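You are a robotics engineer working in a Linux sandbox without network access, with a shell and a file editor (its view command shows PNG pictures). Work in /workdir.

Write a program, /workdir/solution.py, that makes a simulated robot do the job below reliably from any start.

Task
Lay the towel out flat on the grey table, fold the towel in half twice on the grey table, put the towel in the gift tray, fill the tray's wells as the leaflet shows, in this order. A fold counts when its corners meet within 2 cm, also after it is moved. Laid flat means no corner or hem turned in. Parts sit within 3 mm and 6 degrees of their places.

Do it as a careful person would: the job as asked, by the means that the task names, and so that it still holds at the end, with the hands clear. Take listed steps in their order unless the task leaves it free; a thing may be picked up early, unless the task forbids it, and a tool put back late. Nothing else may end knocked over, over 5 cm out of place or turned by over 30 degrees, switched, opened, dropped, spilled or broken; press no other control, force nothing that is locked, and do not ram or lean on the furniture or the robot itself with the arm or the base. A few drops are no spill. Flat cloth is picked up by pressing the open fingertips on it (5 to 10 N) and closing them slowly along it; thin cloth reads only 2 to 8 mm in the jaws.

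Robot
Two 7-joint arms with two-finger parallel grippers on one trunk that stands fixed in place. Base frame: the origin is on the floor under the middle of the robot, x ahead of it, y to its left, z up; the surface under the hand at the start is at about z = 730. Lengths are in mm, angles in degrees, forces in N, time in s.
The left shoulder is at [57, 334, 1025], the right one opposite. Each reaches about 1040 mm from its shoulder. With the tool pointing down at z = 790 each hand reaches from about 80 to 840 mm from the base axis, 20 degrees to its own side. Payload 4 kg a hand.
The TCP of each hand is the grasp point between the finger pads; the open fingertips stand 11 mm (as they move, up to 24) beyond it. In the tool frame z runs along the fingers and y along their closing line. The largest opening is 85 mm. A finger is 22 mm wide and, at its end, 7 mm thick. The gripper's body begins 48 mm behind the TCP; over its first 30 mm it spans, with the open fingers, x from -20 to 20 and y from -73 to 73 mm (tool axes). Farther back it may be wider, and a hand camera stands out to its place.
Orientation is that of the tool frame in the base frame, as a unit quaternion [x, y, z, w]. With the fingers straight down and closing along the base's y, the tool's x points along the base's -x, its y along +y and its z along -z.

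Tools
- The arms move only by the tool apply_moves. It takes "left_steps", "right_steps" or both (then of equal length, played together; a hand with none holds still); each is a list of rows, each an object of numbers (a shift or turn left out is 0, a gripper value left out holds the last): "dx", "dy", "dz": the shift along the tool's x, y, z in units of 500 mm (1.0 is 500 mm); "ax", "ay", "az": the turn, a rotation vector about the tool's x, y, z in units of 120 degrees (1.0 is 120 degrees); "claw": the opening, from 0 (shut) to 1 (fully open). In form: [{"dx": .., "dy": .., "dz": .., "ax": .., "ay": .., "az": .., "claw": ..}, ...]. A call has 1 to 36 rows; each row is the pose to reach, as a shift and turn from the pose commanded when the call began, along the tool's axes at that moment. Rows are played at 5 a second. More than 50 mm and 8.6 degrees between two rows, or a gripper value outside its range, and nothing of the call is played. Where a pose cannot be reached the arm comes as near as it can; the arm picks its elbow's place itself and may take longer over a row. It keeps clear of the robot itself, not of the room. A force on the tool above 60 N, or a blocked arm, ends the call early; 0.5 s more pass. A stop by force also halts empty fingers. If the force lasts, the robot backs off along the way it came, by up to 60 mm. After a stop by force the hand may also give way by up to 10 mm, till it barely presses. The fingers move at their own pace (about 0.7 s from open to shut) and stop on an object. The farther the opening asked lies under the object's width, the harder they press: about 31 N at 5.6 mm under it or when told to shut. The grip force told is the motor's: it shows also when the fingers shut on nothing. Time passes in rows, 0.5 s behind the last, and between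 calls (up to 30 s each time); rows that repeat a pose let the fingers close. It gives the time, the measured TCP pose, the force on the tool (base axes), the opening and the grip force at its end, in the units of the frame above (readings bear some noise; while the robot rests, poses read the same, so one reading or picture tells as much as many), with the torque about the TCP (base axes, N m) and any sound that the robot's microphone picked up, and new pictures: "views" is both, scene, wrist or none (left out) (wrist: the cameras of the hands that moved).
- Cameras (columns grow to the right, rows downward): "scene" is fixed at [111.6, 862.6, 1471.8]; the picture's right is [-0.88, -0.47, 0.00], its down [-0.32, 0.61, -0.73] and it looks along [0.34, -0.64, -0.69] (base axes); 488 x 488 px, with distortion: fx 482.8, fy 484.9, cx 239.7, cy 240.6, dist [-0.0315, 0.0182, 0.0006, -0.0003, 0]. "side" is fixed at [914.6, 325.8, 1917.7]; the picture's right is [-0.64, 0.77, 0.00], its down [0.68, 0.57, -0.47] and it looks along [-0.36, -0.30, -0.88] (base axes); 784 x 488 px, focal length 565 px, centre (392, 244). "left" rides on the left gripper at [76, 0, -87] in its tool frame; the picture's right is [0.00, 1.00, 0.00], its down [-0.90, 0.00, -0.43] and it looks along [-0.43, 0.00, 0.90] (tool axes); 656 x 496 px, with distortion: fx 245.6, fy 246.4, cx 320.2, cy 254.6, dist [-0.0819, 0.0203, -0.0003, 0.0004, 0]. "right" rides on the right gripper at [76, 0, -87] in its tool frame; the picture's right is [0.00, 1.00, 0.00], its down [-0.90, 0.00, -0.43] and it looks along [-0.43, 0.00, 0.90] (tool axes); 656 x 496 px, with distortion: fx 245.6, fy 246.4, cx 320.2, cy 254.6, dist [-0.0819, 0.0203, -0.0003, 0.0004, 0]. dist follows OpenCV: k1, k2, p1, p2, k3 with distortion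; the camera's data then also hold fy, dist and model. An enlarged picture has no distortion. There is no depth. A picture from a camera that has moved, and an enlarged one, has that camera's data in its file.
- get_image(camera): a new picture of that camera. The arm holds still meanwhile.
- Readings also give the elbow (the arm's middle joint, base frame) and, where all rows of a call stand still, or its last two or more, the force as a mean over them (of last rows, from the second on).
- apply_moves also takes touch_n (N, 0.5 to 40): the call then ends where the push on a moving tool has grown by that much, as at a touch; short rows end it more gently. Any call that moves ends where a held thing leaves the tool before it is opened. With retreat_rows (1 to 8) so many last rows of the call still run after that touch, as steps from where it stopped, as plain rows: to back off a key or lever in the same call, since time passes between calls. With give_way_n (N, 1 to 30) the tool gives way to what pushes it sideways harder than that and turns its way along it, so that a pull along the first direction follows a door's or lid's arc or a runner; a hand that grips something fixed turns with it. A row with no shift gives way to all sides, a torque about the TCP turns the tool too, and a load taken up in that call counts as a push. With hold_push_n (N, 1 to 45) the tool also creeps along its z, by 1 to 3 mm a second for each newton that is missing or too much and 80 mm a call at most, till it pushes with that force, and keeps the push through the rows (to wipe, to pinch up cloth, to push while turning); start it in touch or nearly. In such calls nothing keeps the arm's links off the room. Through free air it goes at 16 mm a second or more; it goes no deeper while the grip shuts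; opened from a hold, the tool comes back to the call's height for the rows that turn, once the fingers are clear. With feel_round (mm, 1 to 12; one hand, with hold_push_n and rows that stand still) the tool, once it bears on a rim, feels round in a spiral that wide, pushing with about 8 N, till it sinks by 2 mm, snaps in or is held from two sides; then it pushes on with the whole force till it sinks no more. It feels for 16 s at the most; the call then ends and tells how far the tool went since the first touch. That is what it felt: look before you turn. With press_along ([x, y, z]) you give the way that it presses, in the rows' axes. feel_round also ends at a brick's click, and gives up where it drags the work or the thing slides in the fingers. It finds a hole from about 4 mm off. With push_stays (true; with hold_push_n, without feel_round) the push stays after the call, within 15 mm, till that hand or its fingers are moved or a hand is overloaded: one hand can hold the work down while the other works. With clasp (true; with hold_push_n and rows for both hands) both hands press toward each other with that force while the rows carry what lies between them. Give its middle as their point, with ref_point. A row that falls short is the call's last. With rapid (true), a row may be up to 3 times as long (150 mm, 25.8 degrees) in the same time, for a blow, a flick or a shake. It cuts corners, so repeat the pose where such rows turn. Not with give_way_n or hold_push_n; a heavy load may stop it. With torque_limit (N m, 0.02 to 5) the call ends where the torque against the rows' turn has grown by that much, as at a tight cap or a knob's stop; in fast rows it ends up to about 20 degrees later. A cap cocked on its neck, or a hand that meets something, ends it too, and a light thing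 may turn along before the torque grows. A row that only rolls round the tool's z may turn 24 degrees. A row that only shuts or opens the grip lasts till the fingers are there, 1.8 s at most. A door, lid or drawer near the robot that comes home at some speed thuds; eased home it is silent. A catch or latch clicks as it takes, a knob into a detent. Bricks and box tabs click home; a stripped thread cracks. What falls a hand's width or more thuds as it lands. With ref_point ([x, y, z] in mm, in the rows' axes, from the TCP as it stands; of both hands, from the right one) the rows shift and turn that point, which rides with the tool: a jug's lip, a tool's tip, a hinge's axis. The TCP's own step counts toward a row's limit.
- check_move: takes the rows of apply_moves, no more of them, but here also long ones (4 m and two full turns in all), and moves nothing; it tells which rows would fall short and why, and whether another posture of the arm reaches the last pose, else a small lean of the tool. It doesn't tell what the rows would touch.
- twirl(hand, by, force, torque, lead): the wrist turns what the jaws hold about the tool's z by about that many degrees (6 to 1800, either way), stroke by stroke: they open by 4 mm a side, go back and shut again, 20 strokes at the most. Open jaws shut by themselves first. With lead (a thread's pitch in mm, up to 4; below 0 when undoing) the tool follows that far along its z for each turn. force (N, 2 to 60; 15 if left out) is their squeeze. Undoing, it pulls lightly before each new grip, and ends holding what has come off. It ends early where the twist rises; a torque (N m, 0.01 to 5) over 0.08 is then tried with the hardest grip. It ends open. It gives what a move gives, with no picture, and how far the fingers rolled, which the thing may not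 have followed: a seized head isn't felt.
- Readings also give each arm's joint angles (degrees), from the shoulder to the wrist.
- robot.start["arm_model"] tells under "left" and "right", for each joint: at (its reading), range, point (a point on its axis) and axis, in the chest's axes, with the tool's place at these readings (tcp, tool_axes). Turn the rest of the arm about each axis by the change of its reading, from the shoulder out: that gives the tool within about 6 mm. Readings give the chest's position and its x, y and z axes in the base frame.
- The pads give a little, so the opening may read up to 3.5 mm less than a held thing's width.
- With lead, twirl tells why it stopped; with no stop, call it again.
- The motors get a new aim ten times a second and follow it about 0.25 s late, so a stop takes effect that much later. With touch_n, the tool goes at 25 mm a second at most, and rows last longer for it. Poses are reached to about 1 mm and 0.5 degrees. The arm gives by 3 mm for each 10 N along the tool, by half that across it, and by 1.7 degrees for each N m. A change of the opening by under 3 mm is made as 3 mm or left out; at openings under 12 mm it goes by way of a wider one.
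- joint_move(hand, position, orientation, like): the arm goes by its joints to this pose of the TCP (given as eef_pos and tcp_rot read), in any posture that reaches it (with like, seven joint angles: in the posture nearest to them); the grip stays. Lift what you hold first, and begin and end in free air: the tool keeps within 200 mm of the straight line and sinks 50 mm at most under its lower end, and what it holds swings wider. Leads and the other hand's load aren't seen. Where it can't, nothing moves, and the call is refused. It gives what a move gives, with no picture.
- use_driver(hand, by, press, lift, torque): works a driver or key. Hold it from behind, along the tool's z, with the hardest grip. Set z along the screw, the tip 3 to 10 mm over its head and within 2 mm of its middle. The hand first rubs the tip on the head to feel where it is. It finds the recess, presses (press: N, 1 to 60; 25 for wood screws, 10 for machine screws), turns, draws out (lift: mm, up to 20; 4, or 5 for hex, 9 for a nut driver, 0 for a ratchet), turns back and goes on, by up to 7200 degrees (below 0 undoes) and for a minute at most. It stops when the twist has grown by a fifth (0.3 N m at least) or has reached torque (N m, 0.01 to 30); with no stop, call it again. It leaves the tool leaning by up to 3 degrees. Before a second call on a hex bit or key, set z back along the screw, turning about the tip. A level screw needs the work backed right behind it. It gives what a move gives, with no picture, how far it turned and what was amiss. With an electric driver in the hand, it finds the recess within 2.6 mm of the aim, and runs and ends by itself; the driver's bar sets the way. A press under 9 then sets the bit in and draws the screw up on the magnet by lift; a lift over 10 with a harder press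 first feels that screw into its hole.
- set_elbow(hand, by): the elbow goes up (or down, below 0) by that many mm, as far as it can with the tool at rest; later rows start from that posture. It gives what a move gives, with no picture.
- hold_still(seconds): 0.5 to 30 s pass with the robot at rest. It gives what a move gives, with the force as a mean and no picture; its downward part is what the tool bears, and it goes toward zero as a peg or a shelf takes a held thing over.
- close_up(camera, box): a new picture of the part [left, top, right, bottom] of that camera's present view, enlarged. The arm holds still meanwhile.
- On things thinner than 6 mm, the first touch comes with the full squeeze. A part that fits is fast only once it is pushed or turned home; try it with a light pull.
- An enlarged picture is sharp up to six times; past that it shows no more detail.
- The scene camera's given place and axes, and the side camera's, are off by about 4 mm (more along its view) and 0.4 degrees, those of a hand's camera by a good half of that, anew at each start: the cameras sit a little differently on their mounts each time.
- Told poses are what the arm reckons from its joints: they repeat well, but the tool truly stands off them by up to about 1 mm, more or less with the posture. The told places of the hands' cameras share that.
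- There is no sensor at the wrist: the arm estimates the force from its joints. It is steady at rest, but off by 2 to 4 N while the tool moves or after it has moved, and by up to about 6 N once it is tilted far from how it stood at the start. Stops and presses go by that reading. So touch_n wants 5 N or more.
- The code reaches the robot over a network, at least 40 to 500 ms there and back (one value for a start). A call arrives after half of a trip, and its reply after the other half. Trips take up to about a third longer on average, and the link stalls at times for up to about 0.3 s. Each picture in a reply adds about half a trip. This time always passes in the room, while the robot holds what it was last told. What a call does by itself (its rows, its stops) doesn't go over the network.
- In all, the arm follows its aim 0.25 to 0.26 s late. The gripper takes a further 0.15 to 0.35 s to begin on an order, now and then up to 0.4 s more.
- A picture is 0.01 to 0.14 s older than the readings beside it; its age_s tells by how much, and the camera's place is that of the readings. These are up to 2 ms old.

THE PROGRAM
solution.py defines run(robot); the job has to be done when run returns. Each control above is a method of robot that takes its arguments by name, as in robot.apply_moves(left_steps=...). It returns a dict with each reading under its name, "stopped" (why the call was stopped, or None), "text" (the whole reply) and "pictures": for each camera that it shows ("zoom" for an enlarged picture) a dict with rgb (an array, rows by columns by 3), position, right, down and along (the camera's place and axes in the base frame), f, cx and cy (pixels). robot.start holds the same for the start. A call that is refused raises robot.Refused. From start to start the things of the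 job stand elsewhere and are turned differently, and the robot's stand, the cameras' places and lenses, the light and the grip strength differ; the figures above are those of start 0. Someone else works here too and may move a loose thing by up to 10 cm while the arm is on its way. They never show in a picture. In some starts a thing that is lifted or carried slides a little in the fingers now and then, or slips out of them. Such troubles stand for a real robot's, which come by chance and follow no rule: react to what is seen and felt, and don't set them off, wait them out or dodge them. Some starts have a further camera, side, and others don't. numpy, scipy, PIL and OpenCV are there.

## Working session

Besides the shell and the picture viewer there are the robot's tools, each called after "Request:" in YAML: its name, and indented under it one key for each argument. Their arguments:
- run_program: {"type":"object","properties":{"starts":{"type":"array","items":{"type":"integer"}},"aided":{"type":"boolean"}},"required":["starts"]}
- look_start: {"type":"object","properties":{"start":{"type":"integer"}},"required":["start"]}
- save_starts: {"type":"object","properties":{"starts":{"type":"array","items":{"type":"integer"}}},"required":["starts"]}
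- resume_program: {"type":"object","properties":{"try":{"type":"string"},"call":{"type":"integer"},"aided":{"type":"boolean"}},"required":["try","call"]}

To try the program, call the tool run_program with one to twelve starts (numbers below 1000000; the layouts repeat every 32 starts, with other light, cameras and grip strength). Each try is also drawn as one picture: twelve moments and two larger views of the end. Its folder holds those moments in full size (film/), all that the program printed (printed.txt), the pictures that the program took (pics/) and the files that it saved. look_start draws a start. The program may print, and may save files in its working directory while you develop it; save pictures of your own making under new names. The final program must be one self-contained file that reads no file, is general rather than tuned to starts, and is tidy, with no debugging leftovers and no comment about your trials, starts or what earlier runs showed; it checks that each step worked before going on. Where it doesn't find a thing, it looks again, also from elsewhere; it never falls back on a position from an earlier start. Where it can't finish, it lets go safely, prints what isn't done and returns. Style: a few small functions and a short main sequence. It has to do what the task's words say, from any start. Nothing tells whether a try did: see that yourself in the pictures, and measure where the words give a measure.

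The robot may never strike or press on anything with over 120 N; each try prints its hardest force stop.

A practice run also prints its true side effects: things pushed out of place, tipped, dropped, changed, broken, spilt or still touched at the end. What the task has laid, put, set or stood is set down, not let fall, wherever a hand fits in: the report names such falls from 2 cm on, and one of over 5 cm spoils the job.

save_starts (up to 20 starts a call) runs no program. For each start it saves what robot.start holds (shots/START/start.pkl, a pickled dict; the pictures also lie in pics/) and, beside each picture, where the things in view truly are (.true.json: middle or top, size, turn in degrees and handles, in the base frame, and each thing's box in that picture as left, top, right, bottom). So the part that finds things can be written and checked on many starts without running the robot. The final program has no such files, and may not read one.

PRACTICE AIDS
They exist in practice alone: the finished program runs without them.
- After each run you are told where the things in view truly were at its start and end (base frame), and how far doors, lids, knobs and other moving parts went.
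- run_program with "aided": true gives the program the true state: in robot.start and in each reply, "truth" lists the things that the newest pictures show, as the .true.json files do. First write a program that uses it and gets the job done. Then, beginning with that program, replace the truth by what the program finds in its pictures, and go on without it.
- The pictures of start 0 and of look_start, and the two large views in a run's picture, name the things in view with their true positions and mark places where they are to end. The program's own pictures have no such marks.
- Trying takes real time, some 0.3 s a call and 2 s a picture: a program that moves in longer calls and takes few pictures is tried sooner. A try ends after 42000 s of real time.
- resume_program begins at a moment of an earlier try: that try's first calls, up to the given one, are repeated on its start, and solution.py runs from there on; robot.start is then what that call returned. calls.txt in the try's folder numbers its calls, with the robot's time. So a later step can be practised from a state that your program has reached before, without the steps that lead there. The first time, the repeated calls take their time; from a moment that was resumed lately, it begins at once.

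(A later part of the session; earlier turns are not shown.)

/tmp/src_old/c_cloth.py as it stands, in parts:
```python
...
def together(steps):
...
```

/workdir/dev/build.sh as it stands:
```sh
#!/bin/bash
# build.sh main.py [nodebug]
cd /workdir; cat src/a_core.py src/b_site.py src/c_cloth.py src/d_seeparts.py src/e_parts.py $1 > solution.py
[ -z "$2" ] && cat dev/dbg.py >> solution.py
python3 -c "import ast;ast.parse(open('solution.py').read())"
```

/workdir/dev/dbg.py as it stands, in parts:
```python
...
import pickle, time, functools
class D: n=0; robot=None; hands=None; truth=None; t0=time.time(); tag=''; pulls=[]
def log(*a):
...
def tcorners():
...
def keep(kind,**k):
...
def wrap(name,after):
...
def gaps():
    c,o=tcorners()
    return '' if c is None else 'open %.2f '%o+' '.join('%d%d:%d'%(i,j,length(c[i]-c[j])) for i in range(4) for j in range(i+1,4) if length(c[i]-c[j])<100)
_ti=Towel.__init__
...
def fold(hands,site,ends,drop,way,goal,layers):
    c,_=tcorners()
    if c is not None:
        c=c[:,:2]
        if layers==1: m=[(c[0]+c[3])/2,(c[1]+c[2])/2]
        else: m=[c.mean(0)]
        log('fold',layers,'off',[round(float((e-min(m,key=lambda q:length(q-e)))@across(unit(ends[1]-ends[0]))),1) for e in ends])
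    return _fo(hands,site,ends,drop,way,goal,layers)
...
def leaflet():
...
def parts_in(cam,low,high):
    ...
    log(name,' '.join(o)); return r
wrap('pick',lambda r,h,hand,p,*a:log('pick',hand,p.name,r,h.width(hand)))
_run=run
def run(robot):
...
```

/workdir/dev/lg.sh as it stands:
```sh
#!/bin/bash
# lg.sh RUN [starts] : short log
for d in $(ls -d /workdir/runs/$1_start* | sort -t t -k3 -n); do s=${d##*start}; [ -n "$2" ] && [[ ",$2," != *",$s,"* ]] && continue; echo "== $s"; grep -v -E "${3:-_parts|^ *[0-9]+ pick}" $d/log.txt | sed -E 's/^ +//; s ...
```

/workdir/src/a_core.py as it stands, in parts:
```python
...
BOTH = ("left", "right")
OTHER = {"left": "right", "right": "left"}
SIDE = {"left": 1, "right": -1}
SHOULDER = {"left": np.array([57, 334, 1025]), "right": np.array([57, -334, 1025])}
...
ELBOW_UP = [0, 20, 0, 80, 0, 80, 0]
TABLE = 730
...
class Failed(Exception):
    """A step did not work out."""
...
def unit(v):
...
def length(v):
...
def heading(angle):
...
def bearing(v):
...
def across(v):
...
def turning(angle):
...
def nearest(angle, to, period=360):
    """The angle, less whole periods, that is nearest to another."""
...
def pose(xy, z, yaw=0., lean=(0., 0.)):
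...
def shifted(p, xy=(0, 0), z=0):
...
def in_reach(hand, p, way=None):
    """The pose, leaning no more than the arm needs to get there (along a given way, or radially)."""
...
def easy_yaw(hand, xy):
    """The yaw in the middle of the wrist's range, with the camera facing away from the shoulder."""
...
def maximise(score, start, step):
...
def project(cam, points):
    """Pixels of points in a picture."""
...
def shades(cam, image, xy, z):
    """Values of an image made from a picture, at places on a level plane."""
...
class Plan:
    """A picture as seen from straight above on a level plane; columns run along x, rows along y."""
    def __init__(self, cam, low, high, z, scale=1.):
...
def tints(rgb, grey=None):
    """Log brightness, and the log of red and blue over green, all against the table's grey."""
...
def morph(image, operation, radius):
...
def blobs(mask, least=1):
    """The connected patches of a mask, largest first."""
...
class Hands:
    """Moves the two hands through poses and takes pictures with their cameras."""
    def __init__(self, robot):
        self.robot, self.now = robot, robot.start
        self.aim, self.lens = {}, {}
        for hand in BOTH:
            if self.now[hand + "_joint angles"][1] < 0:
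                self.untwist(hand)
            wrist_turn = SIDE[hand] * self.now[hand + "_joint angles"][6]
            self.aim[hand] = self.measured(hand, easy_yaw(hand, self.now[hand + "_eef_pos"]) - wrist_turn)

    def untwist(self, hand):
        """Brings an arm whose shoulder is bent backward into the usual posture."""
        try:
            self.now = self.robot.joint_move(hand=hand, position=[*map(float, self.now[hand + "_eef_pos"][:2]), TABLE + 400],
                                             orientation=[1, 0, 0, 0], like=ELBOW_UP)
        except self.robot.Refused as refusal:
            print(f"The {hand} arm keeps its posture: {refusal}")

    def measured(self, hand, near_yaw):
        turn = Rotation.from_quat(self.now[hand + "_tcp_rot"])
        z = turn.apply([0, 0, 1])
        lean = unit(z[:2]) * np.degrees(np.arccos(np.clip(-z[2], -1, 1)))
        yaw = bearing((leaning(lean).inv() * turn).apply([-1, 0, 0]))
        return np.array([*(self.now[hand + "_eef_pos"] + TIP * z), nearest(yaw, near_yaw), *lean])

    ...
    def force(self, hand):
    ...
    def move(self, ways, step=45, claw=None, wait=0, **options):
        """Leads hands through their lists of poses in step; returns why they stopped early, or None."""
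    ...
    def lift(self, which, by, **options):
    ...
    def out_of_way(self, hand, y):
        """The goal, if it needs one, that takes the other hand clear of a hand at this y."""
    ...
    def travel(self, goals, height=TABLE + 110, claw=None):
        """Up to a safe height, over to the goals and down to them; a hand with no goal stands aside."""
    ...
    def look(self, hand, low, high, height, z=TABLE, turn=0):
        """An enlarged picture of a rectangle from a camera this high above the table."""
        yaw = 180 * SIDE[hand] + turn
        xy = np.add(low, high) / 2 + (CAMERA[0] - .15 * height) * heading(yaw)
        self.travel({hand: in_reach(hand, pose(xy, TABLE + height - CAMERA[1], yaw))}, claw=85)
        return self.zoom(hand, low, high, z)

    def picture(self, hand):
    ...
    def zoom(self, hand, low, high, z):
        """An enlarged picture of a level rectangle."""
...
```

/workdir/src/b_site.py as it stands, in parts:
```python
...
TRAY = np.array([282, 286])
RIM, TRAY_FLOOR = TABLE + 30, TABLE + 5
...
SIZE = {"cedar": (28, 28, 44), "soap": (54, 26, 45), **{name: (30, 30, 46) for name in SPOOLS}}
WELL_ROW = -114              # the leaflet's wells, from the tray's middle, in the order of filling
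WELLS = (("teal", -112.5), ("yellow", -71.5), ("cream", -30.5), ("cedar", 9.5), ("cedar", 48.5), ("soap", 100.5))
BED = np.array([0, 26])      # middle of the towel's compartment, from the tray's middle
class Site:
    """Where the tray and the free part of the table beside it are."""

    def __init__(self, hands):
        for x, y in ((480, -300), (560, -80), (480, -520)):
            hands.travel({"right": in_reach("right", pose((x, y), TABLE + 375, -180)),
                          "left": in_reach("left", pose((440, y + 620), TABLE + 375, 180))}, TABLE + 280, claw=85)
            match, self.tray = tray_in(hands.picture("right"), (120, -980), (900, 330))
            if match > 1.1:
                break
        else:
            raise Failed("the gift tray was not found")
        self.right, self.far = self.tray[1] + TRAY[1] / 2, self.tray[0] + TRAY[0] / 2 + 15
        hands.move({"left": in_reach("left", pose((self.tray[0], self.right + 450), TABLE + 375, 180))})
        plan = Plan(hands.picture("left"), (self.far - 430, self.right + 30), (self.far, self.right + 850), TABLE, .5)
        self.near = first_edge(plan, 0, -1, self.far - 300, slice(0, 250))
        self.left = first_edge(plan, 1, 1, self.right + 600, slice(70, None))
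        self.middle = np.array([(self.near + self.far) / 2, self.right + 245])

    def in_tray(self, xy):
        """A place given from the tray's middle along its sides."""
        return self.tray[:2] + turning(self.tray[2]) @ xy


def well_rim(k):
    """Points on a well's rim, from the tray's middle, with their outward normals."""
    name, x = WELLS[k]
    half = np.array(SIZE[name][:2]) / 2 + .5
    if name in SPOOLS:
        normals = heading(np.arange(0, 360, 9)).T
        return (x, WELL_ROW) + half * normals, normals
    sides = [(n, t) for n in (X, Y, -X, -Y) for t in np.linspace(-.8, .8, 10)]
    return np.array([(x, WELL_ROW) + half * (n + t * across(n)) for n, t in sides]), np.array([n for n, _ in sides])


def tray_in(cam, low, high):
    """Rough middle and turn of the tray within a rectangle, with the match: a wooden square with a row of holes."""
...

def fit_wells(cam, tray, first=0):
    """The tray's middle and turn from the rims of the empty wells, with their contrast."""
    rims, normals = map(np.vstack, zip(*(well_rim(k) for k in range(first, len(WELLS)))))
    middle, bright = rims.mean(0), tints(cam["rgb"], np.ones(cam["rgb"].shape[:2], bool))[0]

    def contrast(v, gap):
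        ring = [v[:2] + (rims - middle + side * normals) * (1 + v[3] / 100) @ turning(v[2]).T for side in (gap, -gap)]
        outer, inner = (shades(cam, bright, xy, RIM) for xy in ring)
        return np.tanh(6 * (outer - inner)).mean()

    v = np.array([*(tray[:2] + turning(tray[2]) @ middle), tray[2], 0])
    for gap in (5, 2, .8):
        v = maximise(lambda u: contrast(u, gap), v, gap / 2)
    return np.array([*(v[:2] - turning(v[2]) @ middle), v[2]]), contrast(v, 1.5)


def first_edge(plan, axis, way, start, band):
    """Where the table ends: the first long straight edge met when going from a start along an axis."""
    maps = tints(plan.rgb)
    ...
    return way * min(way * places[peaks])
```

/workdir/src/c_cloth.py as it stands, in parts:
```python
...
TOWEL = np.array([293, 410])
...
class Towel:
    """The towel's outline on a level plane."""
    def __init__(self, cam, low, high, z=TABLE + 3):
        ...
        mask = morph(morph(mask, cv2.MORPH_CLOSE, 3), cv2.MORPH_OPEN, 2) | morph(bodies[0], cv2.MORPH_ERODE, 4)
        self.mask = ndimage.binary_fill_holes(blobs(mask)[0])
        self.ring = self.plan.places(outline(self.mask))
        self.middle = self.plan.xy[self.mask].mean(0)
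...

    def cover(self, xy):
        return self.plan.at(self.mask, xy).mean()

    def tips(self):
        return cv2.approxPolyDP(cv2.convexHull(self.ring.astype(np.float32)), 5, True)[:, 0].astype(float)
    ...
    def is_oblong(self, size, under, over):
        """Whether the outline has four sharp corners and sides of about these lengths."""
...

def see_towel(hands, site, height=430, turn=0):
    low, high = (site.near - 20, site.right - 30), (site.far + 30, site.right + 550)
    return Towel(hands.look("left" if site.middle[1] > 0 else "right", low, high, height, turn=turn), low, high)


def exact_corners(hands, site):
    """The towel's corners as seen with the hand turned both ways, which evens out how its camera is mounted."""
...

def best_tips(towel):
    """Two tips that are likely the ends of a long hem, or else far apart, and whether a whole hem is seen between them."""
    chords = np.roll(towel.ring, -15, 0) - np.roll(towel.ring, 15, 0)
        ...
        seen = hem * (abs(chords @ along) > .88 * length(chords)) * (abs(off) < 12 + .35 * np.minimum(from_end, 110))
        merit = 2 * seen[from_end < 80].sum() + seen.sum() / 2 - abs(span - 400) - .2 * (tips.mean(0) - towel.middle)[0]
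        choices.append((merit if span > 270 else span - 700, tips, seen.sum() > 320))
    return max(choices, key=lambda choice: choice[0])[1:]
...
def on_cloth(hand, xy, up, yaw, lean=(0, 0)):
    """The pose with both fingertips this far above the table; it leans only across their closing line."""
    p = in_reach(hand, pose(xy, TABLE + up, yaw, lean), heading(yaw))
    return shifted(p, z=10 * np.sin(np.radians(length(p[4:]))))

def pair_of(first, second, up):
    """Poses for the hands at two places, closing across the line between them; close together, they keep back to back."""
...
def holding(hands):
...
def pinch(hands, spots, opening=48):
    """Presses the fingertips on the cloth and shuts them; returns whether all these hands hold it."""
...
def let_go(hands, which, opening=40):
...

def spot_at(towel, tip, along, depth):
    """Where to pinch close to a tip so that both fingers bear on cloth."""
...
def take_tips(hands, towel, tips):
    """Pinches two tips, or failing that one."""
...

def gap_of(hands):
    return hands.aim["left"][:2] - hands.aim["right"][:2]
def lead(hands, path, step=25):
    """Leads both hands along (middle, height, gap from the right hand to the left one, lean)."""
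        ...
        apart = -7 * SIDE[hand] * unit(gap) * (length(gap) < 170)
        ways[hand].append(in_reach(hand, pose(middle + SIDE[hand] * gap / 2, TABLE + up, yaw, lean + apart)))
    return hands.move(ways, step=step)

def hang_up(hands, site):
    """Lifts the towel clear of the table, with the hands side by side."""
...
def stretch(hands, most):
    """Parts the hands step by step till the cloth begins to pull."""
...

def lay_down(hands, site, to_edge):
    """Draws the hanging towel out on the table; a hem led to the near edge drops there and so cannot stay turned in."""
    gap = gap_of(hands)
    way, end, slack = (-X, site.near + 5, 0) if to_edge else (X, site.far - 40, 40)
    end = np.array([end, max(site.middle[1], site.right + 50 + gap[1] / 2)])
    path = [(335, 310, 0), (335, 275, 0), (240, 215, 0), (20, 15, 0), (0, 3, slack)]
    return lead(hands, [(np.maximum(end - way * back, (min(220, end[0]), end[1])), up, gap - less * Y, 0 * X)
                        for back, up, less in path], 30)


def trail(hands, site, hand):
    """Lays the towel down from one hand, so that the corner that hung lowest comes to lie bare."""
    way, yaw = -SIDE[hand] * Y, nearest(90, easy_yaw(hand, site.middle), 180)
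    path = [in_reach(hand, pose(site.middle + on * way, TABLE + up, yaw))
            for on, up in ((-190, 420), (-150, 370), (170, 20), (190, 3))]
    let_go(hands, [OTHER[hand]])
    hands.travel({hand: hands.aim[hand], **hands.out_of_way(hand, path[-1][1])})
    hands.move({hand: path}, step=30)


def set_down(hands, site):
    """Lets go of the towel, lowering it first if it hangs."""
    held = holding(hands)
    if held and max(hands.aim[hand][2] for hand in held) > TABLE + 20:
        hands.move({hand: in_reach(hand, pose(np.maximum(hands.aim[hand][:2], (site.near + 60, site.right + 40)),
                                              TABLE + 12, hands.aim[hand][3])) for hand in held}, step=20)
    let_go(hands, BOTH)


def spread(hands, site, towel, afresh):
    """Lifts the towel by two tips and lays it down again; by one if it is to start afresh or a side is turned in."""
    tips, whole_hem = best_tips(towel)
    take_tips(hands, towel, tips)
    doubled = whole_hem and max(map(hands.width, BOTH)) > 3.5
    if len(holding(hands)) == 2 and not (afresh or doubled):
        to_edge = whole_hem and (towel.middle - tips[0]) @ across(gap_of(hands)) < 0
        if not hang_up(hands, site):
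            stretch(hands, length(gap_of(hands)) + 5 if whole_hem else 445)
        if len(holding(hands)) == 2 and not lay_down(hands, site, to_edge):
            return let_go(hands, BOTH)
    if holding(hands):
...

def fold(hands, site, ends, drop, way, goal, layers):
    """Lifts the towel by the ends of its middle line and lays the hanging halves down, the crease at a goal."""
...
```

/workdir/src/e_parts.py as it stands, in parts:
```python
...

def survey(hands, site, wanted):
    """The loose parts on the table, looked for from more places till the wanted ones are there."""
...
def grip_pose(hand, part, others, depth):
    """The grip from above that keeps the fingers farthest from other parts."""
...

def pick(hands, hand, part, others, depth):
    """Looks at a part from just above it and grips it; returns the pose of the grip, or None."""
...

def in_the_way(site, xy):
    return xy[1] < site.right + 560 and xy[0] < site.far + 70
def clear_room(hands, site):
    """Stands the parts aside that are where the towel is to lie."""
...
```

View /workdir/dev/m.png

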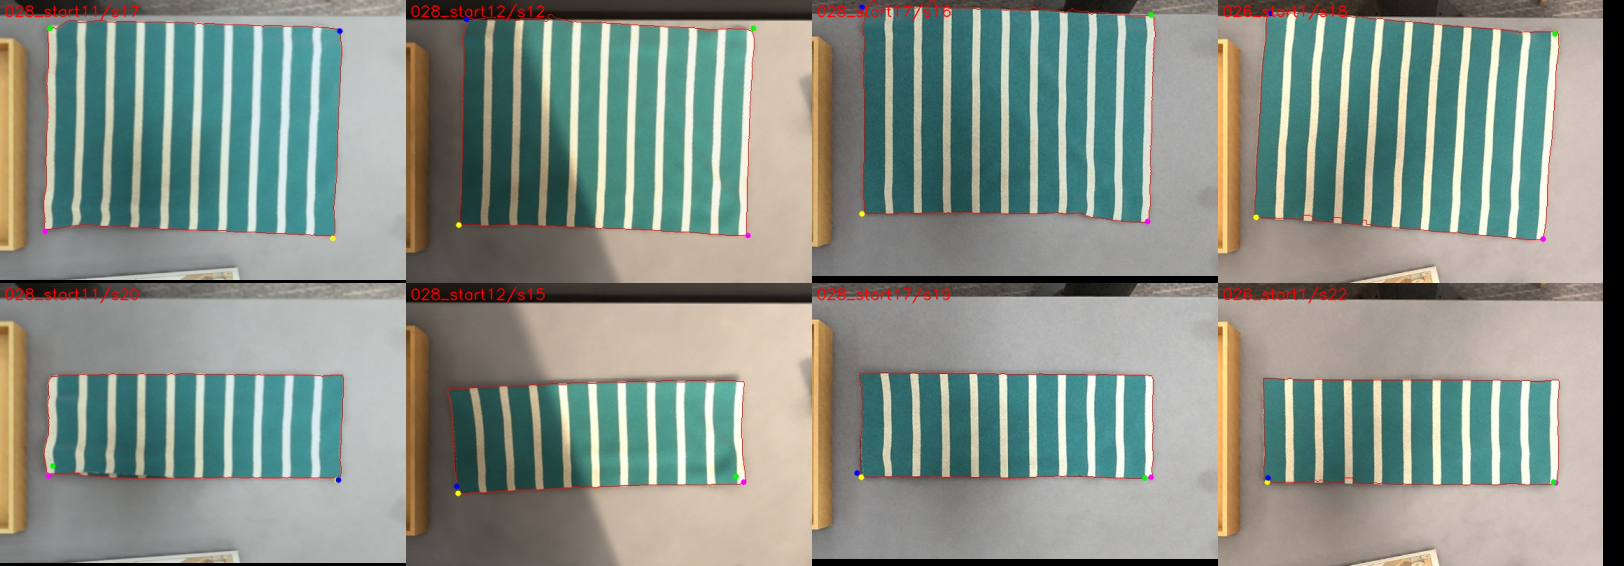

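```bash
cd /workdir; python3 - <<'E'
def rep(s,a,b,new):
    i=s.index(a); j=s.index(b,i+1) if b else len(s); return s[:i]+new+s[j:]
s=open('src/a_core.py').read()
s=rep(s,"        self.aim, self.lens = {}, {}","    def measured",'''        self.aim, self.lens = {}, {}
        for hand in BOTH:
            wrist_turn = SIDE[hand] * self.now[hand + "_joint angles"][6]
            self.aim[hand] = self.measured(hand, easy_yaw(hand, self.now[hand + "_eef_pos"]) - wrist_turn)

    def untwist(self):
        """Brings arms whose shoulders have wound backward into the usual posture."""
        for hand in BOTH:
            swing, bend = self.now[hand + "_joint angles"][:2]
            if bend < 0 or abs(swing) > 110:
                self.lift([hand], max(1, TABLE + 340 - self.aim[hand][2]))
                place = [400, float(np.clip(self.aim[hand][1] * SIDE[hand], 300, 650) * SIDE[hand]), TABLE + 380]
                try:
                    self.now = self.robot.joint_move(hand=hand, position=place, orientation=[1, 0, 0, 0], like=ELBOW_UP)
                except self.robot.Refused as refusal:
                    print(f"The {hand} arm keeps its posture: {refusal}")
                self.aim[hand] = self.measured(hand, 180 * SIDE[hand])

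''')
s=s.replace('''        yaw = 180 * SIDE[hand] + turn
''','''        self.untwist()
        yaw = 180 * SIDE[hand] + turn
''')
open('src/a_core.py','w').write(s)

s=open('src/b_site.py').read()
s=rep(s,"    def __init__(self, hands):","    def in_tray",'''    def __init__(self, hands):
        hands.untwist()
        self.find_tray(hands, (480, -300), (560, -80), (480, -520))
        self.far = self.tray[0] + TRAY[0] / 2 + 12
        hands.travel({"left": in_reach("left", pose((self.tray[0], self.right + 450), TABLE + 375, 180))})
        plan = Plan(hands.picture("left"), (self.far - 430, self.right + 30), (self.far, self.right + 850), TABLE, .5)
        self.near = first_edge(plan, 0, -1, self.far - 300, slice(0, 250))
        self.left = first_edge(plan, 1, 1, self.right + 600, slice(70, None))
        self.middle = np.array([(self.near + self.far) / 2, self.right + 245])

    def find_tray(self, hands, *places):
        for x, y in places:
            hands.travel({"right": in_reach("right", pose((x, y), TABLE + 375, -180)),
                          "left": in_reach("left", pose((440, y + 620), TABLE + 375, 180))}, TABLE + 280, claw=85)
            match, self.tray = tray_in(hands.picture("right"), (120, -980), (900, 330))
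            D.match = match
            if match > 1.1:
                self.right = max(self.in_tray(TRAY / 2)[1], self.in_tray(TRAY / (-2, 2))[1])
                return
        raise Failed("the gift tray was not found")

    def measure_tray(self, hands, filled):
        """Finds the tray anew and fixes its place by the wells that are still empty."""
        self.find_tray(hands, *(self.tray[:2] + (20, y) for y in (0, -120, 120)))
        row = self.in_tray((0, WELL_ROW))
        cam = hands.look("right", row - (150, 60), row + (150, 60), 300, RIM)
        self.tray, D.contrast = fit_wells(cam, self.tray, range(filled, len(WELLS)), (5, 2, .8))

    def well(self, k):
        return self.in_tray((WELLS[k][1], WELL_ROW))

''')
s=rep(s,"def fit_wells","def first_edge",'''def fit_wells(cam, tray, which, gaps):
    """The tray's middle and turn that lay these empty wells' rims on a picture's edges, and how clear they are."""
    rims, normals = map(np.vstack, zip(*map(well_rim, which)))
    middle, bright = rims.mean(0), tints(cam["rgb"], np.ones(cam["rgb"].shape[:2], bool))[0]

    def contrast(v, gap):
        ring = [v[:2] + (rims - middle + side * normals) * (1 + v[3] / 100) @ turning(v[2]).T for side in (gap, -gap)]
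        outer, inner = (shades(cam, bright, xy, RIM) for xy in ring)
        return np.tanh(6 * (outer - inner)).mean() - .002 * (v[2] - tray[2]) ** 2 - .002 * v[3] ** 2

    v = np.array([*(tray[:2] + turning(tray[2]) @ middle), tray[2], 0])
    for gap in gaps:
        v = maximise(lambda u: contrast(u, gap), v, gap / 2)
    turn = v[2] if len(which) > 1 else tray[2]
    return np.array([*(v[:2] - turning(turn) @ middle), turn]), contrast(v, 1.5)


''')
open('src/b_site.py','w').write(s)

s=open('src/c_cloth.py').read()
s=rep(s,"    def cover(self","    def tips",'''    def spot(self, site, tip, along, depth):
        """Where to pinch close to a tip so that both fingers, closing across a way, bear on cloth."""
        grid = np.dstack(np.meshgrid(np.arange(-34, 35), np.arange(-34, 35)))
        patch = (abs(grid @ along) < 13) & (abs(grid @ across(along)) < 31)
        cover = cv2.filter2D(self.mask.astype(np.float32), -1, patch / patch.sum())
        x, y = np.moveaxis(self.plan.xy, -1, 0)
        free = self.mask & (x > site.near + 15) & (x < site.far) & (y > site.right + 28 + 22 * abs(along[0]))
        merit = cover - .008 * abs(length(self.plan.xy - tip) - depth) + 9 * free
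        return self.plan.xy.reshape(-1, 2)[merit.argmax()]

''')
s=s.replace("        self.mask = ndimage.binary_fill_holes(blobs(mask)[0])\n","        self.body, self.mask = bodies[0], ndimage.binary_fill_holes(blobs(mask)[0])\n")
s=rep(s,"def see_towel","def exact_corners",'''def see_towel(hands, site, height=430, turn=0):
    low, high = (site.near - 20, site.right - 30), (site.far + 30, site.right + 550)
    return Towel(hands.look("left" if site.middle[1] > 0 else "right", low, high, height, turn=turn), low, high)


''')
s=s.replace('''def best_tips(towel):
    """Two tips that are likely the ends of a long hem, or else far apart, and whether a whole hem is seen between them."""''','''def best_tips(towel, side):
    """Two tips that likely end a long hem, if possible on a given side, and whether the whole hem shows.

    With no side given, or no such hem, they are the tips farthest apart.
    """''')
s=s.replace("- abs(span - 400) - .2 * (tips.mean(0) - towel.middle)[0]","- abs(span - 400) + .3 * (tips.mean(0) - towel.middle) @ side")
s=s.replace("merit if span > 270 else span - 700","merit if span > 270 and side.any() else span - 900")
s=s.replace("z=10 * np.sin(","z=6 * np.sin(")
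s=rep(s,"def spot_at","def gap_of",'''def take_tips(hands, site, towel, tips):
    for depth, up in ((0, -1.5), (35, -3)):
        spots = pair_of(*(towel.spot(site, tip, unit(tips[0] - tips[1]), depth) for tip in tips), up)
        if length(spots["left"][:2] - spots["right"][:2]) < 120 or not all(map(reaches, BOTH, spots.values())):
            return False
        if pinch(hands, spots):
            return True
        let_go(hands, BOTH)
    return False


''')
s=s.replace('''        ways[hand].append(in_reach(hand, pose(middle + SIDE[hand] * gap / 2, TABLE + up, yaw, lean + apart)))
''','''        p = pose(middle + SIDE[hand] * gap / 2, TABLE + up, yaw, lean + apart)
        ways[hand].append(in_reach(hand, in_reach(hand, p, across(unit(gap)))))
''')
s=rep(s,"def lay_down","def fold(",'''def lay_down(hands, site, to_edge):
    """Draws the hanging towel out on the table; a hem led over the near edge drops there and so cannot stay turned in."""
    gap = gap_of(hands)
    y = max(site.middle[1], site.right + 50 + gap[1] / 2)
    if to_edge:
        path = [(site.near + x, up, 0, lean) for x, up, lean in ((330, 310, 0), (330, 275, 0), (235, 215, 0),
                                                                 (15, 25, -12), (-10, 14, -15))]
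    else:
        path = [(max(220, site.far - x), up, slack, 0) for x, up, slack in ((375, 310, 0), (375, 275, 0), (280, 215, 0),
                                                                            (60, 15, 0), (40, 3, 40))]
    return lead(hands, [(np.array([x, y]), up, gap - slack * Y, lean * X) for x, up, slack, lean in path], 30)


def trail(hands, site, hand):
    """Lets the towel hang from one hand and lays it down, so that the corner that hung lowest comes to lie bare."""
    way, yaw = -SIDE[hand] * Y, nearest(90, easy_yaw(hand, site.middle), 180)
    path = [in_reach(hand, pose(site.middle + on * way, TABLE + up, yaw))
            for on, up in ((-230, 490), (-215, 420), (-140, 330), (150, 20), (170, 3))]
    let_go(hands, [OTHER[hand]])
    hands.travel({hand: hands.aim[hand], **hands.out_of_way(hand, path[-1][1])})
    hands.move({hand: path}, step=30)


def set_down(hands, site):
    """Lets go of the towel, lowering it first if it hangs."""
    held = holding(hands)
    if held and max(hands.aim[hand][2] for hand in held) > TABLE + 20:
        hands.move({hand: in_reach(hand, pose(np.maximum(hands.aim[hand][:2], (site.near + 60, site.right + 40)),
                                              TABLE + 12, hands.aim[hand][3])) for hand in held}, step=20)
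    let_go(hands, BOTH)


def shake_out(hands, site, towel):
    """Takes as few layers as it can at the far left tip and lets the others fall open."""
    tip = max(towel.tips(), key=sum)
    xy = towel.spot(site, tip, Y, 0)
    hand = "left" if xy[1] > -200 else "right"
    for up in (6, 3.5, 1, -2):
        if pinch(hands, {hand: on_cloth(hand, xy, up, nearest(90, easy_yaw(hand, xy), 180))}):
            trail(hands, site, hand)
            break
    set_down(hands, site)


def spread(hands, site, towel, side):
    """Lifts the towel by two tips and lays it down; returns the side of the hem that trailed, or zeros."""
    tips, whole_hem = best_tips(towel, side)
    if not take_tips(hands, site, towel, tips):
        shake_out(hands, site, see_towel(hands, site))
        return 0 * X
    to_edge = whole_hem and (towel.middle - tips[0]) @ across(gap_of(hands)) < 0
    if not hang_up(hands, site):
        stretch(hands, length(gap_of(hands)) + 5 if whole_hem else 445)
    if len(holding(hands)) == 2 and not lay_down(hands, site, to_edge):
        let_go(hands, BOTH)
        return X if to_edge else -X
    if holding(hands):
        trail(hands, site, min(holding(hands), key=hands.width))
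    set_down(hands, site)
    return 0 * X


def draw_in(hands, site, towel):
    """Slides a towel that hangs over the near edge onto the table, pressing on its far corners."""
    inner = towel.plan.xy[morph(towel.mask, cv2.MORPH_ERODE, 24)]
    spots = np.array([inner[np.argmax(inner @ (1, side))] for side in (.8, -.8)])
    if length(spots[0] - spots[1]) < 150:
        spots = towel.middle + np.array([75 * Y, -75 * Y])
    goals = spots + np.outer(np.clip(site.far - 42 - spots[:, 0], 5, 140), X)
    path = [pair_of(*xy, up) for xy, up in ((spots, 30), (spots, 15), (spots, 5), (spots, -2), (goals, -2), (goals, 15))]
    hands.travel(path[0], TABLE + 60, claw=30)
    hands.move({hand: [step[hand] for step in path[1:]] for hand in BOTH}, step=15)


def on_table(hands, site):
    """A view of the towel, after drawing in what hangs over the near edge."""
    towel = see_towel(hands, site)
    for _ in range(2):
        if towel.ring[:, 0].min() < site.near + 8 and towel.ring[:, 0].max() < site.far - 25:
            draw_in(hands, site, towel)
            towel = see_towel(hands, site)
    return towel


def lay_flat(hands, site):
    """Spreads the towel pass by pass; returns whether it lies flat."""
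    side, to_edge = 0 * X, 0
    for _ in range(10):
        towel = on_table(hands, site)
        if towel.is_oblong(TOWEL, 9, 20):
            return True
        if to_edge == 2:
            break
        side = spread(hands, site, towel, side)
        to_edge += side[0] > 0
    return False


''')
s=rep(s,"def fold(",None,'''def pinch_layers(hands, spots, least):
    """Pinches, and does it again more firmly while a hand has fewer layers than it should."""
    for _ in range(3):
        if pinch(hands, spots) and min(map(hands.width, BOTH)) > least:
            break
        if least and len(holding(hands)) == 2 and hands.width(max(BOTH, key=lambda hand: spots[hand][0])) > least:
            break
        hands.grip(BOTH, 50)
        spots = {hand: shifted(p, z=-1.5) for hand, p in spots.items()}
    return len(holding(hands)) == 2


def fold(hands, site, ends, drop, way, goal, layers):
    """Lifts the towel by two places on its middle line and lays the hanging halves down, the crease at a goal."""
    if pinch_layers(hands, pair_of(*ends, -1.5 * layers), 3.3 * (layers - 1)):
        gap = 1.025 * gap_of(hands)
        square = across(way) * np.sign(gap @ across(way)) * length(gap)
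        path = [(drop + 55, drop + 25, 0), (drop + 30, drop - 5, 0), (60, 35, 20), (20, 8, 25), (0, 2, 25)]
        if not (lead(hands, [(ends.mean(0), drop + 25, gap, 0 * X)])
                or lead(hands, [(goal - way * back, up, square, -way * lean) for back, up, lean in path])):
            let_go(hands, BOTH, 30)
            hands.move({hand: in_reach(hand, pose(hands.aim[hand][:2] + SIDE[hand] * 90 * Y, TABLE + 150, hands.aim[hand][3]))
                        for hand in BOTH})
            return
    set_down(hands, site)


def fold_twice(hands, site):
    """Folds the flat towel lengthwise, then across; returns whether both folds came out even."""
    corners = exact_corners(hands, site)
    ends = (corners[[0, 2]] + corners[[1, 3]]) / 2 + 2 * X
    crease = np.array([max(site.near + 25, 330 - .22 * abs(site.middle[1])), site.middle[1]])
    fold(hands, site, ends + np.outer((16, -16), unit(ends[1] - ends[0])), TOWEL[0] / 2, -X, crease, 1)
    if not see_towel(hands, site).is_oblong(TOWEL / (2, 1), 9, 14):
        return False
    corners = exact_corners(hands, site)
    ends = (corners[[0, 1]] + corners[[3, 2]]) / 2
    crease = np.array([site.tray[0] - 20, site.right + 75])
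    fold(hands, site, ends + np.outer((11, -18), unit(ends[1] - ends[0])), TOWEL[1] / 2, -Y, crease, 2)
    return see_towel(hands, site).is_oblong(TOWEL / 2, 9, 15)


def to_tray(hands, site):
    """Pinches the folded towel's last crease and draws it low over the rim, so that its layers stay together."""
    site.measure_tray(hands, 0)
    corners = exact_corners(hands, site)
    along = unit(corners[1] - corners[0])
    xy = corners[:2].mean(0) + 15 * along + 9 * across(along)
    yaw = nearest(bearing(along) + 90, easy_yaw("right", xy), 180)
    if pinch(hands, {"right": on_cloth("right", xy, 1.5, yaw)}, 52):
        yaw += site.tray[2] - bearing(along)
        path = [(xy - 5 * Y, 30), (xy - 30 * Y, 80)]
        path += [(site.in_tray(BED + (0, y)), up) for y, up in ((130, 80), (-68, 80), (-84, 40), (-95, 15), (-96, 7))]
        hands.move({"right": [on_cloth("right", place, up, yaw) for place, up in path]}, step=15)
        for opening in (20, 40):
            hands.move({"right": hands.aim["right"]}, claw=opening)
    let_go(hands, ["right"], 60)
    return lies_in_tray(hands, site)


def lies_in_tray(hands, site):
    middle = site.in_tray(BED)
    towel = Towel(hands.look("right", middle - 180, middle + 180, 330), middle - 180, middle + 180, TRAY_FLOOR + 8)
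    body = (towel.plan.xy[towel.body] - middle) @ turning(site.tray[2])
    sides = sorted(cv2.minAreaRect(body.astype(np.float32))[1])
    D.sides = sides, abs(body).max(0)
    return (abs(body).max(0) < (140, 120)).all() and (abs(sides - TOWEL / 2) < 20).all()
''')
open('src/c_cloth.py','w').write(s)

s=open('src/e_parts.py').read()
s=rep(s,"def pick(","def in_the_way",'''def look_again(hands, hand, part, above):
    """Looks at a part from a pose above it and follows it if it has moved; returns whether it is there."""
    for _ in range(4):
        hands.travel({hand: above(part)}, claw=85)
        low, high = part.xy - 70, part.xy + 70
        seen = [p for p in parts_in(hands.zoom(hand, low, high, TABLE + 25), low, high) if p.kind == part.kind]
        seen = min(seen, key=lambda p: length(p.xy - part.xy), default=None)
        if seen is None or length(seen.xy - part.xy) > 30:
            return False
        moved = length(seen.xy - part.xy)
        part.xy, part.turn, part.size = seen.xy, seen.turn, seen.size
        if moved < 12:
            return True
    return False


def grasp(hands, hand, goal, width):
    """Comes down over a part and grips it; returns whether the fingers hold something that wide."""
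    hands.move({hand: [shifted(goal, z=55), shifted(goal, z=36)]}, claw=width + 22)
    if not hands.move({hand: goal}, step=12):
        hands.grip([hand], width - 8)
        if abs(hands.width(hand) - width + 1) < 4:
            return True
    let_go(hands, [hand], width + 22)
    return False


def clearance(part, others, goal):
    """How high a part has to be lifted on its straight way to a place."""
    way = np.linspace(part.xy, goal, 40)
    return 55 if any(length(way - other.xy).min() < 42 + max(other.size[:2]) / 1.5 for other in others) else 10


def carry(hands, hand, part, others, xy, turn=None):
    """Stands a part somewhere else on the table."""
    if not look_again(hands, hand, part, lambda p: shifted(grip_pose(hand, p, others, 28), z=90)):
        return False
    grip, width = grip_pose(hand, part, others, 28), min(part.size[:2])
    if not grasp(hands, hand, grip, width):
        return False
    yaw = grip[3] + bearing(xy - SHOULDER[hand][:2]) - bearing(part.xy - SHOULDER[hand][:2])
    if turn is not None and part.kind != "spool":
        yaw = nearest(grip[3] + turn - part.turn, easy_yaw(hand, xy), 180)
    goal, up = pose(xy, grip[2], yaw, turning(yaw - grip[3]) @ grip[4:]), clearance(part, others, xy)
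    stopped = hands.move({hand: [shifted(grip, z=10), shifted(grip, z=up), shifted(goal, z=up), shifted(goal, z=6),
                                 shifted(goal, z=.5)]}, wait=1)
    let_go(hands, [hand], width + 20)
    part.xy, part.turn = xy, part.turn + yaw - grip[3]
    return not stopped


''')
s+='''

# ---------------------------------------------------------------- filling the wells

def well_in_view(hands, site, k):
    """Where the right hand's camera sees a well, and how clearly."""
    xy = site.well(k)
    cam = hands.zoom("right", xy - 45, xy + 45, RIM)
    tray, contrast = fit_wells(cam, site.tray, [k], (4, 1.5, .6))
    return xy + tray[:2] - site.tray[:2], contrast


def measure_well(hands, site, k):
    """Fixes the tray's place by a well, seen from straight above with the hand turned both ways."""
    views = []
    for yaw in (-90, -270):
        hands.travel({"right": in_reach("right", pose(site.well(k), RIM + 75, yaw))}, claw=85)
        views.append(well_in_view(hands, site, k))
    (first, second), contrasts = zip(*views)
    site.tray[:2] += (first + second) / 2 - site.well(k)
    return min(contrasts) > .3 and length(first - second) < 12


def take_centred(hands, part, lean):
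    """Grips a part's top with the right hand, first crosswise so that it stands in the middle of the fingers."""
    if not look_again(hands, "right", part, lambda p: in_reach("right", pose(p.xy, TABLE + 120, -180))):
        return False
    turn = 0 if part.kind == "spool" else part.turn + 90 * (part.size[0] < part.size[1])
    yaw, height = nearest(turn, -180, 180 if part.kind == "soap" else 90), TABLE + part.size[2] - HOLD
    if not grasp(hands, "right", pose(part.xy, height, yaw + 90), max(part.size[:2])):
        return False
    hands.grip(["right"], 85)
    hands.move({"right": pose(part.xy, height, yaw, lean)})
    hands.grip(["right"], min(part.size[:2]) - 8)
    return abs(hands.width("right") - min(part.size[:2]) + 1) < 4


def insert(hands, site, k, seat):
    """Carries the held part low over the tray and pushes it into a well; returns whether it went in."""
    start, over = hands.aim["right"], shifted(seat, z=RIM - TRAY_FLOOR)
    edge = pose((start[0], min(start[1], site.right + 45)), start[2] + 8, *seat[3:4], seat[4:])
    beside = shifted(over, turning(site.tray[2]) @ (-15, 55), 10)
    if hands.move({"right": [shifted(start, z=8), edge, shifted(edge, z=34), beside]}, step=35):
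        return False
    if length(well_in_view(hands, site, k)[0] - seat[:2]) > 7:
        return False
    if hands.move({"right": [shifted(over, (0, 45), 10), shifted(over, z=10), shifted(over, z=4)]}, step=15, wait=1):
        return False
    hands.move({"right": shifted(seat, z=-2)}, step=3, touch_n=5)
    log('  touch', hands.measured("right", -180)[:3] - seat[:3], hands.force("right"))
    for _ in range(2):
        if hands.measured("right", -180)[2] < seat[2] + 8:
            return True
        hands.move({"right": hands.aim["right"]}, wait=1, hold_push_n=8, feel_round=3)
        log('  felt', hands.measured("right", -180)[:3] - seat[:3], hands.now['text'][:300])
    return hands.measured("right", -180)[2] < seat[2] + 8


def put_back(hands, site, part):
    """Stands a part that the right hand still holds where it was taken."""
    if hands.width("right") > min(part.size[:2]) - 5:
        here, home = hands.aim["right"], pose(part.xy, TABLE + part.size[2] - HOLD, hands.aim["right"][3], hands.aim["right"][4:])
        hands.move({"right": [shifted(here, z=home[2] + 62 - here[2]), shifted(home, z=62), shifted(home, z=12)]}, step=30)
        hands.move({"right": shifted(home, z=-1)}, step=4, touch_n=5)
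    let_go(hands, ["right"], min(part.size[:2]) + 20)


def fill_well(hands, site, k, parts):
    name = WELLS[k][0]
    relay = np.array([site.middle[0], np.clip(0, site.right + 90, site.right + 400)])
    part = min((p for p in parts if p.name == name), key=lambda p: length(p.xy - relay), default=None)
    if part is None:
        return False
    if length(part.xy - relay) > 25:
        if not carry(hands, "left", part, [p for p in parts if p is not part], relay, site.tray[2]):
            return False
    if not measure_well(hands, site, k):
        return False
    yaw = site.tray[2] - 180
    seat = in_reach("right", pose(site.well(k), TRAY_FLOOR + SIZE[name][2] - HOLD, yaw), heading(yaw))
    if not (take_centred(hands, part, seat[4:]) and insert(hands, site, k, seat)):
        put_back(hands, site, part)
        return False
    let_go(hands, ["right"], SIZE[name][1] + 10)
    parts.remove(part)
    return True


def fill_wells(hands, site):
    parts = survey(hands, site, [name for name, _ in WELLS])
    for k, (name, _) in enumerate(WELLS):
        for _ in range(5):
            if fill_well(hands, site, k, parts):
                break
            site.measure_tray(hands, k)
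            parts = survey(hands, site, [name for name, _ in WELLS[k:]])
        else:
            raise Failed(f"the wells are not filled from the {name} one on")
'''
s=s.replace("def survey(","HOLD = 17                    # how much of a part's top the fingers take for a well\n\n\ndef survey(")
open('src/e_parts.py','w').write(s)

s=open('dev/dbg.py').read()
s=rep(s,"wrap('pick'","_run=run","""wrap('grasp',lambda r,h,hand,g,w:r or log('  grasp failed',hand,g,h.width(hand)))
wrap('shake_out',lambda r,*a:log('  shake_out'))
wrap('lies_in_tray',lambda r,*a:log('  in tray',r,np.array(D.sides)))
_wv=well_in_view
def well_in_view(h,s,k):
    z=h.zoom; got=[]; h.zoom=lambda *a:(got.append(z(*a)),got[0])[1]
    r=_wv(h,s,k); del h.zoom; name=keep('well',cam=got[0],tray=s.tray.copy(),k=k); im=got[0]['rgb'][...,::-1].copy()
    for q in project(got[0],np.column_stack([r[0]+(well_rim(k)[0]-(WELLS[k][1],WELL_ROW))@turning(s.tray[2]).T,np.full(40,RIM)])): cv2.circle(im,tuple(int(v) for v in q),1,(255,0,0),-1)
    cv2.imwrite(name+'.jpg',im); log('  well',k,r[0],'c %.2f'%r[1]); return r
def _filled(r,h,s,k,*a):
    log('fill',k,r)
wrap('fill_well',_filled)
_mt=Site.measure_tray
def _mtr(s,*a): _mt(s,*a); log('tray',s.tray,'match %.2f contrast %.2f'%(D.match,D.contrast))
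Site.measure_tray=_mtr
_un=Hands.untwist
def _unt(s):
    q={h:s.now[h+'_joint angles'] for h in BOTH}; _un(s)
    for h in BOTH:
        if q[h][1]<0 or abs(q[h][0])>110: log('  untwist',h,np.array(q[h]).astype(int).tolist(),np.array(s.now[h+'_joint angles']).astype(int).tolist())
Hands.untwist=_unt
""")
s=s.replace("length(q-e)))@across(unit(ends[1]-ends[0]))","length(q-e)))@across(unit(ends[1]-ends[0]))")
s=s.replace("' '.join('%d%d:%d'%(i,j,length(c[i]-c[j])) for i in range(4) for j in range(i+1,4) if length(c[i]-c[j])<100)","' '.join('%d%d:%d,%d'%(i,j,*(c[i]-c[j])[:2]) for i in range(4) for j in range(i+1,4) if length(c[i]-c[j])<100 and D.folding)").replace("tag=''; pulls=[]","tag=''; pulls=[]; folding=0").replace("    c,_=tcorners()\n    if c is not None:\n        c=c[:,:2]","    c,_=tcorners(); D.folding=1\n    if c is not None:\n        c=c[:,:2]")
s=s.replace("wrap('shake_out',lambda r,*a:log('  shake_out'))","wrap('shake_out',lambda r,*a:(log('  shake_out'),setattr(D,'folding',0)))")
open('dev/dbg.py','w').write(s)
E
cat > src/f_main.py <<'E'


# ---------------------------------------------------------------- the job

def pack_towel(hands, site):
    for _ in range(3):
        if lay_flat(hands, site) and fold_twice(hands, site) and to_tray(hands, site):
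            return
        shake_out(hands, site, see_towel(hands, site))
    raise Failed("the towel is not folded and in the tray, and the wells are not filled")


def run(robot):
    hands = Hands(robot)
    site = Site(hands)
    log('site',site.tray,site.near,site.far,site.right,site.left)
    clear_room(hands, site)
    pack_towel(hands, site)
    fill_wells(hands, site)
    leaflet()
E
cat > dev/x7.py <<'E'
def site_of(x,y):
    s=Site.__new__(Site); s.tray=np.array([x,y,0.]); s.right,s.far=y+143,x+153; s.near=x-190; s.left=y+845; s.middle=np.array([(s.near+s.far)/2,s.right+245]); return s
def run(robot):
    hands=Hands(robot); site=site_of(475,-375)
    site.measure_tray(hands,0); lies_in_tray(hands,site)
    fill_wells(hands,site); leaflet()
E
dev/build.sh dev/x7.py; python3 -c "exec(open('solution.py').read())"
```

```text
(no output)
```

Request:
resume_program:
  try: "025_start1"
  call: 134
  aided: true

```text
start 1: the program ran to its end; ended at 671 s after 202 calls; force stops 0; side effects: none; picture: runs/031_start1/film.png
truly, at the start (base frame, mm): towel middle [557.0, -58.0, 751.0], its own corners [[573.0, 53.0, 731.0], [525.0, -92.0, 731.0], [456.0, -161.0, 741.0], [654.0, -21.0, 731.0]], 20% lying open; grey table top [615.0, -45.0, 730.0], turned -90.0 degrees; gift tray top [475.0, -349.0, 735.0], turned -90.0 degrees; cedar block middle [347.0, 434.0, 752.0], turned 171.0 degrees; cedar block middle [622.0, 221.0, 752.0], turned 43.0 degrees; soap bar middle [709.0, 178.0, 752.0], turned -76.0 degrees; teal mending spool middle [532.0, 305.0, 753.0], turned -134.0 degrees; yellow mending spool middle [347.0, 288.0, 753.0], turned -57.0 degrees; cream mending spool middle [633.0, 308.0, 753.0], turned 132.0 degrees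; gift tray middle [475.0, -375.0, 745.0], turned -90.0 degrees; gift tray leaflet middle [774.0, -142.0, 863.0], turned -79.0 degrees
truly, at the end (base frame, mm): towel middle [495.0, -367.0, 743.0], its own corners [[565.0, -278.0, 741.0], [571.0, -283.0, 738.0], [568.0, -277.0, 737.0], [568.0, -277.0, 739.0]], 22% lying open; grey table top [615.0, -45.0, 730.0], turned -90.0 degrees; gift tray top [475.0, -349.0, 735.0], turned -90.0 degrees; cedar block middle [347.0, 434.0, 752.0], turned 171.0 degrees; cedar block middle [464.0, -288.0, 755.0], turned -9.0 degrees; soap bar middle [709.0, 178.0, 752.0], turned -76.0 degrees; teal mending spool middle [361.0, -489.0, 763.0], turned -168.0 degrees; yellow mending spool middle [402.0, -489.0, 763.0], turned -88.0 degrees; cream mending spool middle [443.0, -489.0, 763.0], turned 96.0 degrees; gift tray middle [475.0, -375.0, 745.0], turned -90.0 degrees; stretcher middle [530.0, -632.0, 747.0], turned 0.0 degrees; hand wheel middle [350.0, -660.0, 761.0], turned 90.0 degrees; loom beam middle [524.0, -690.0, 743.0], turned -90.0 degrees; thumb nut middle [350.0, -730.0, 736.0], turned -90.0 degrees; cross rail middle [530.0, -748.0, 736.0], turned 0.0 degrees; thumb nut middle [350.0, -790.0, 736.0], turned -90.0 degrees
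```

```bash
cd /workdir; dev/lg.sh 031 | head -70; python3 dev/tm.py 031 '_well' 0.4 0,18
```

```text
== 1
298 tray [477.2,-374.9,-0.2] match 1.16 contrast 1.00
300 s01 0.25 [142,224,189,209] blunt 39 open 0.22 
300 in tray False [[144.1,175.5],[93.8,114.8]]
326 well 0 [361.0,-488.3] c 1.00
332 well 0 [362.2,-491.8] c 0.78
358 well 0 [363.5,-488.8] c 1.00
364 touch [-0.3,0.2,5.8] [-0.3,-0.5,1.0]
366 fill 0 True
386 well 1 [402.0,-488.1] c 1.00
392 well 1 [403.3,-491.7] c 0.89
417 well 1 [404.4,-488.8] c 0.99
422 touch [0.2,-0.1,4.4] [-0.4,0.4,2.3]
426 fill 1 True
445 well 2 [442.9,-488.1] c 1.00
451 well 2 [444.2,-491.6] c 0.90
477 well 2 [445.3,-489.0] c 1.00
482 touch [-0.3,-0.2,6.6] [-0.1,-0.3,1.4]
485 fill 2 True
506 well 3 [484.0,-488.0] c 1.00
512 well 3 [485.3,-492.1] c 0.95
535 STOP stopped in row 13 (right hand): the held thing left the tool; the commanded pose is now the measured one at [379.3,420.6,1044.5] [464.7,-329.7,822.8]
541 fill 3 False
546 tray [477.7,-374.8,-0.3] match 1.18 contrast 1.00
565 fill 3 False
574 tray [477.8,-375.1,-0.2] match 1.17 contrast 1.00
593 fill 3 False
602 tray [478.0,-375.0,-0.2] match 1.19 contrast 1.00
620 fill 3 False
628 tray [477.9,-374.8,-0.2] match 1.18 contrast 1.00
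646 fill 3 False
654 tray [477.6,-375.1,-0.1] match 1.17 contrast 1.00
670 CRASH Failed('the wells are not filled from the cedar one on') [('run',1187),('run',1067),('fill_wells',1061)]
670 END real 1108
```

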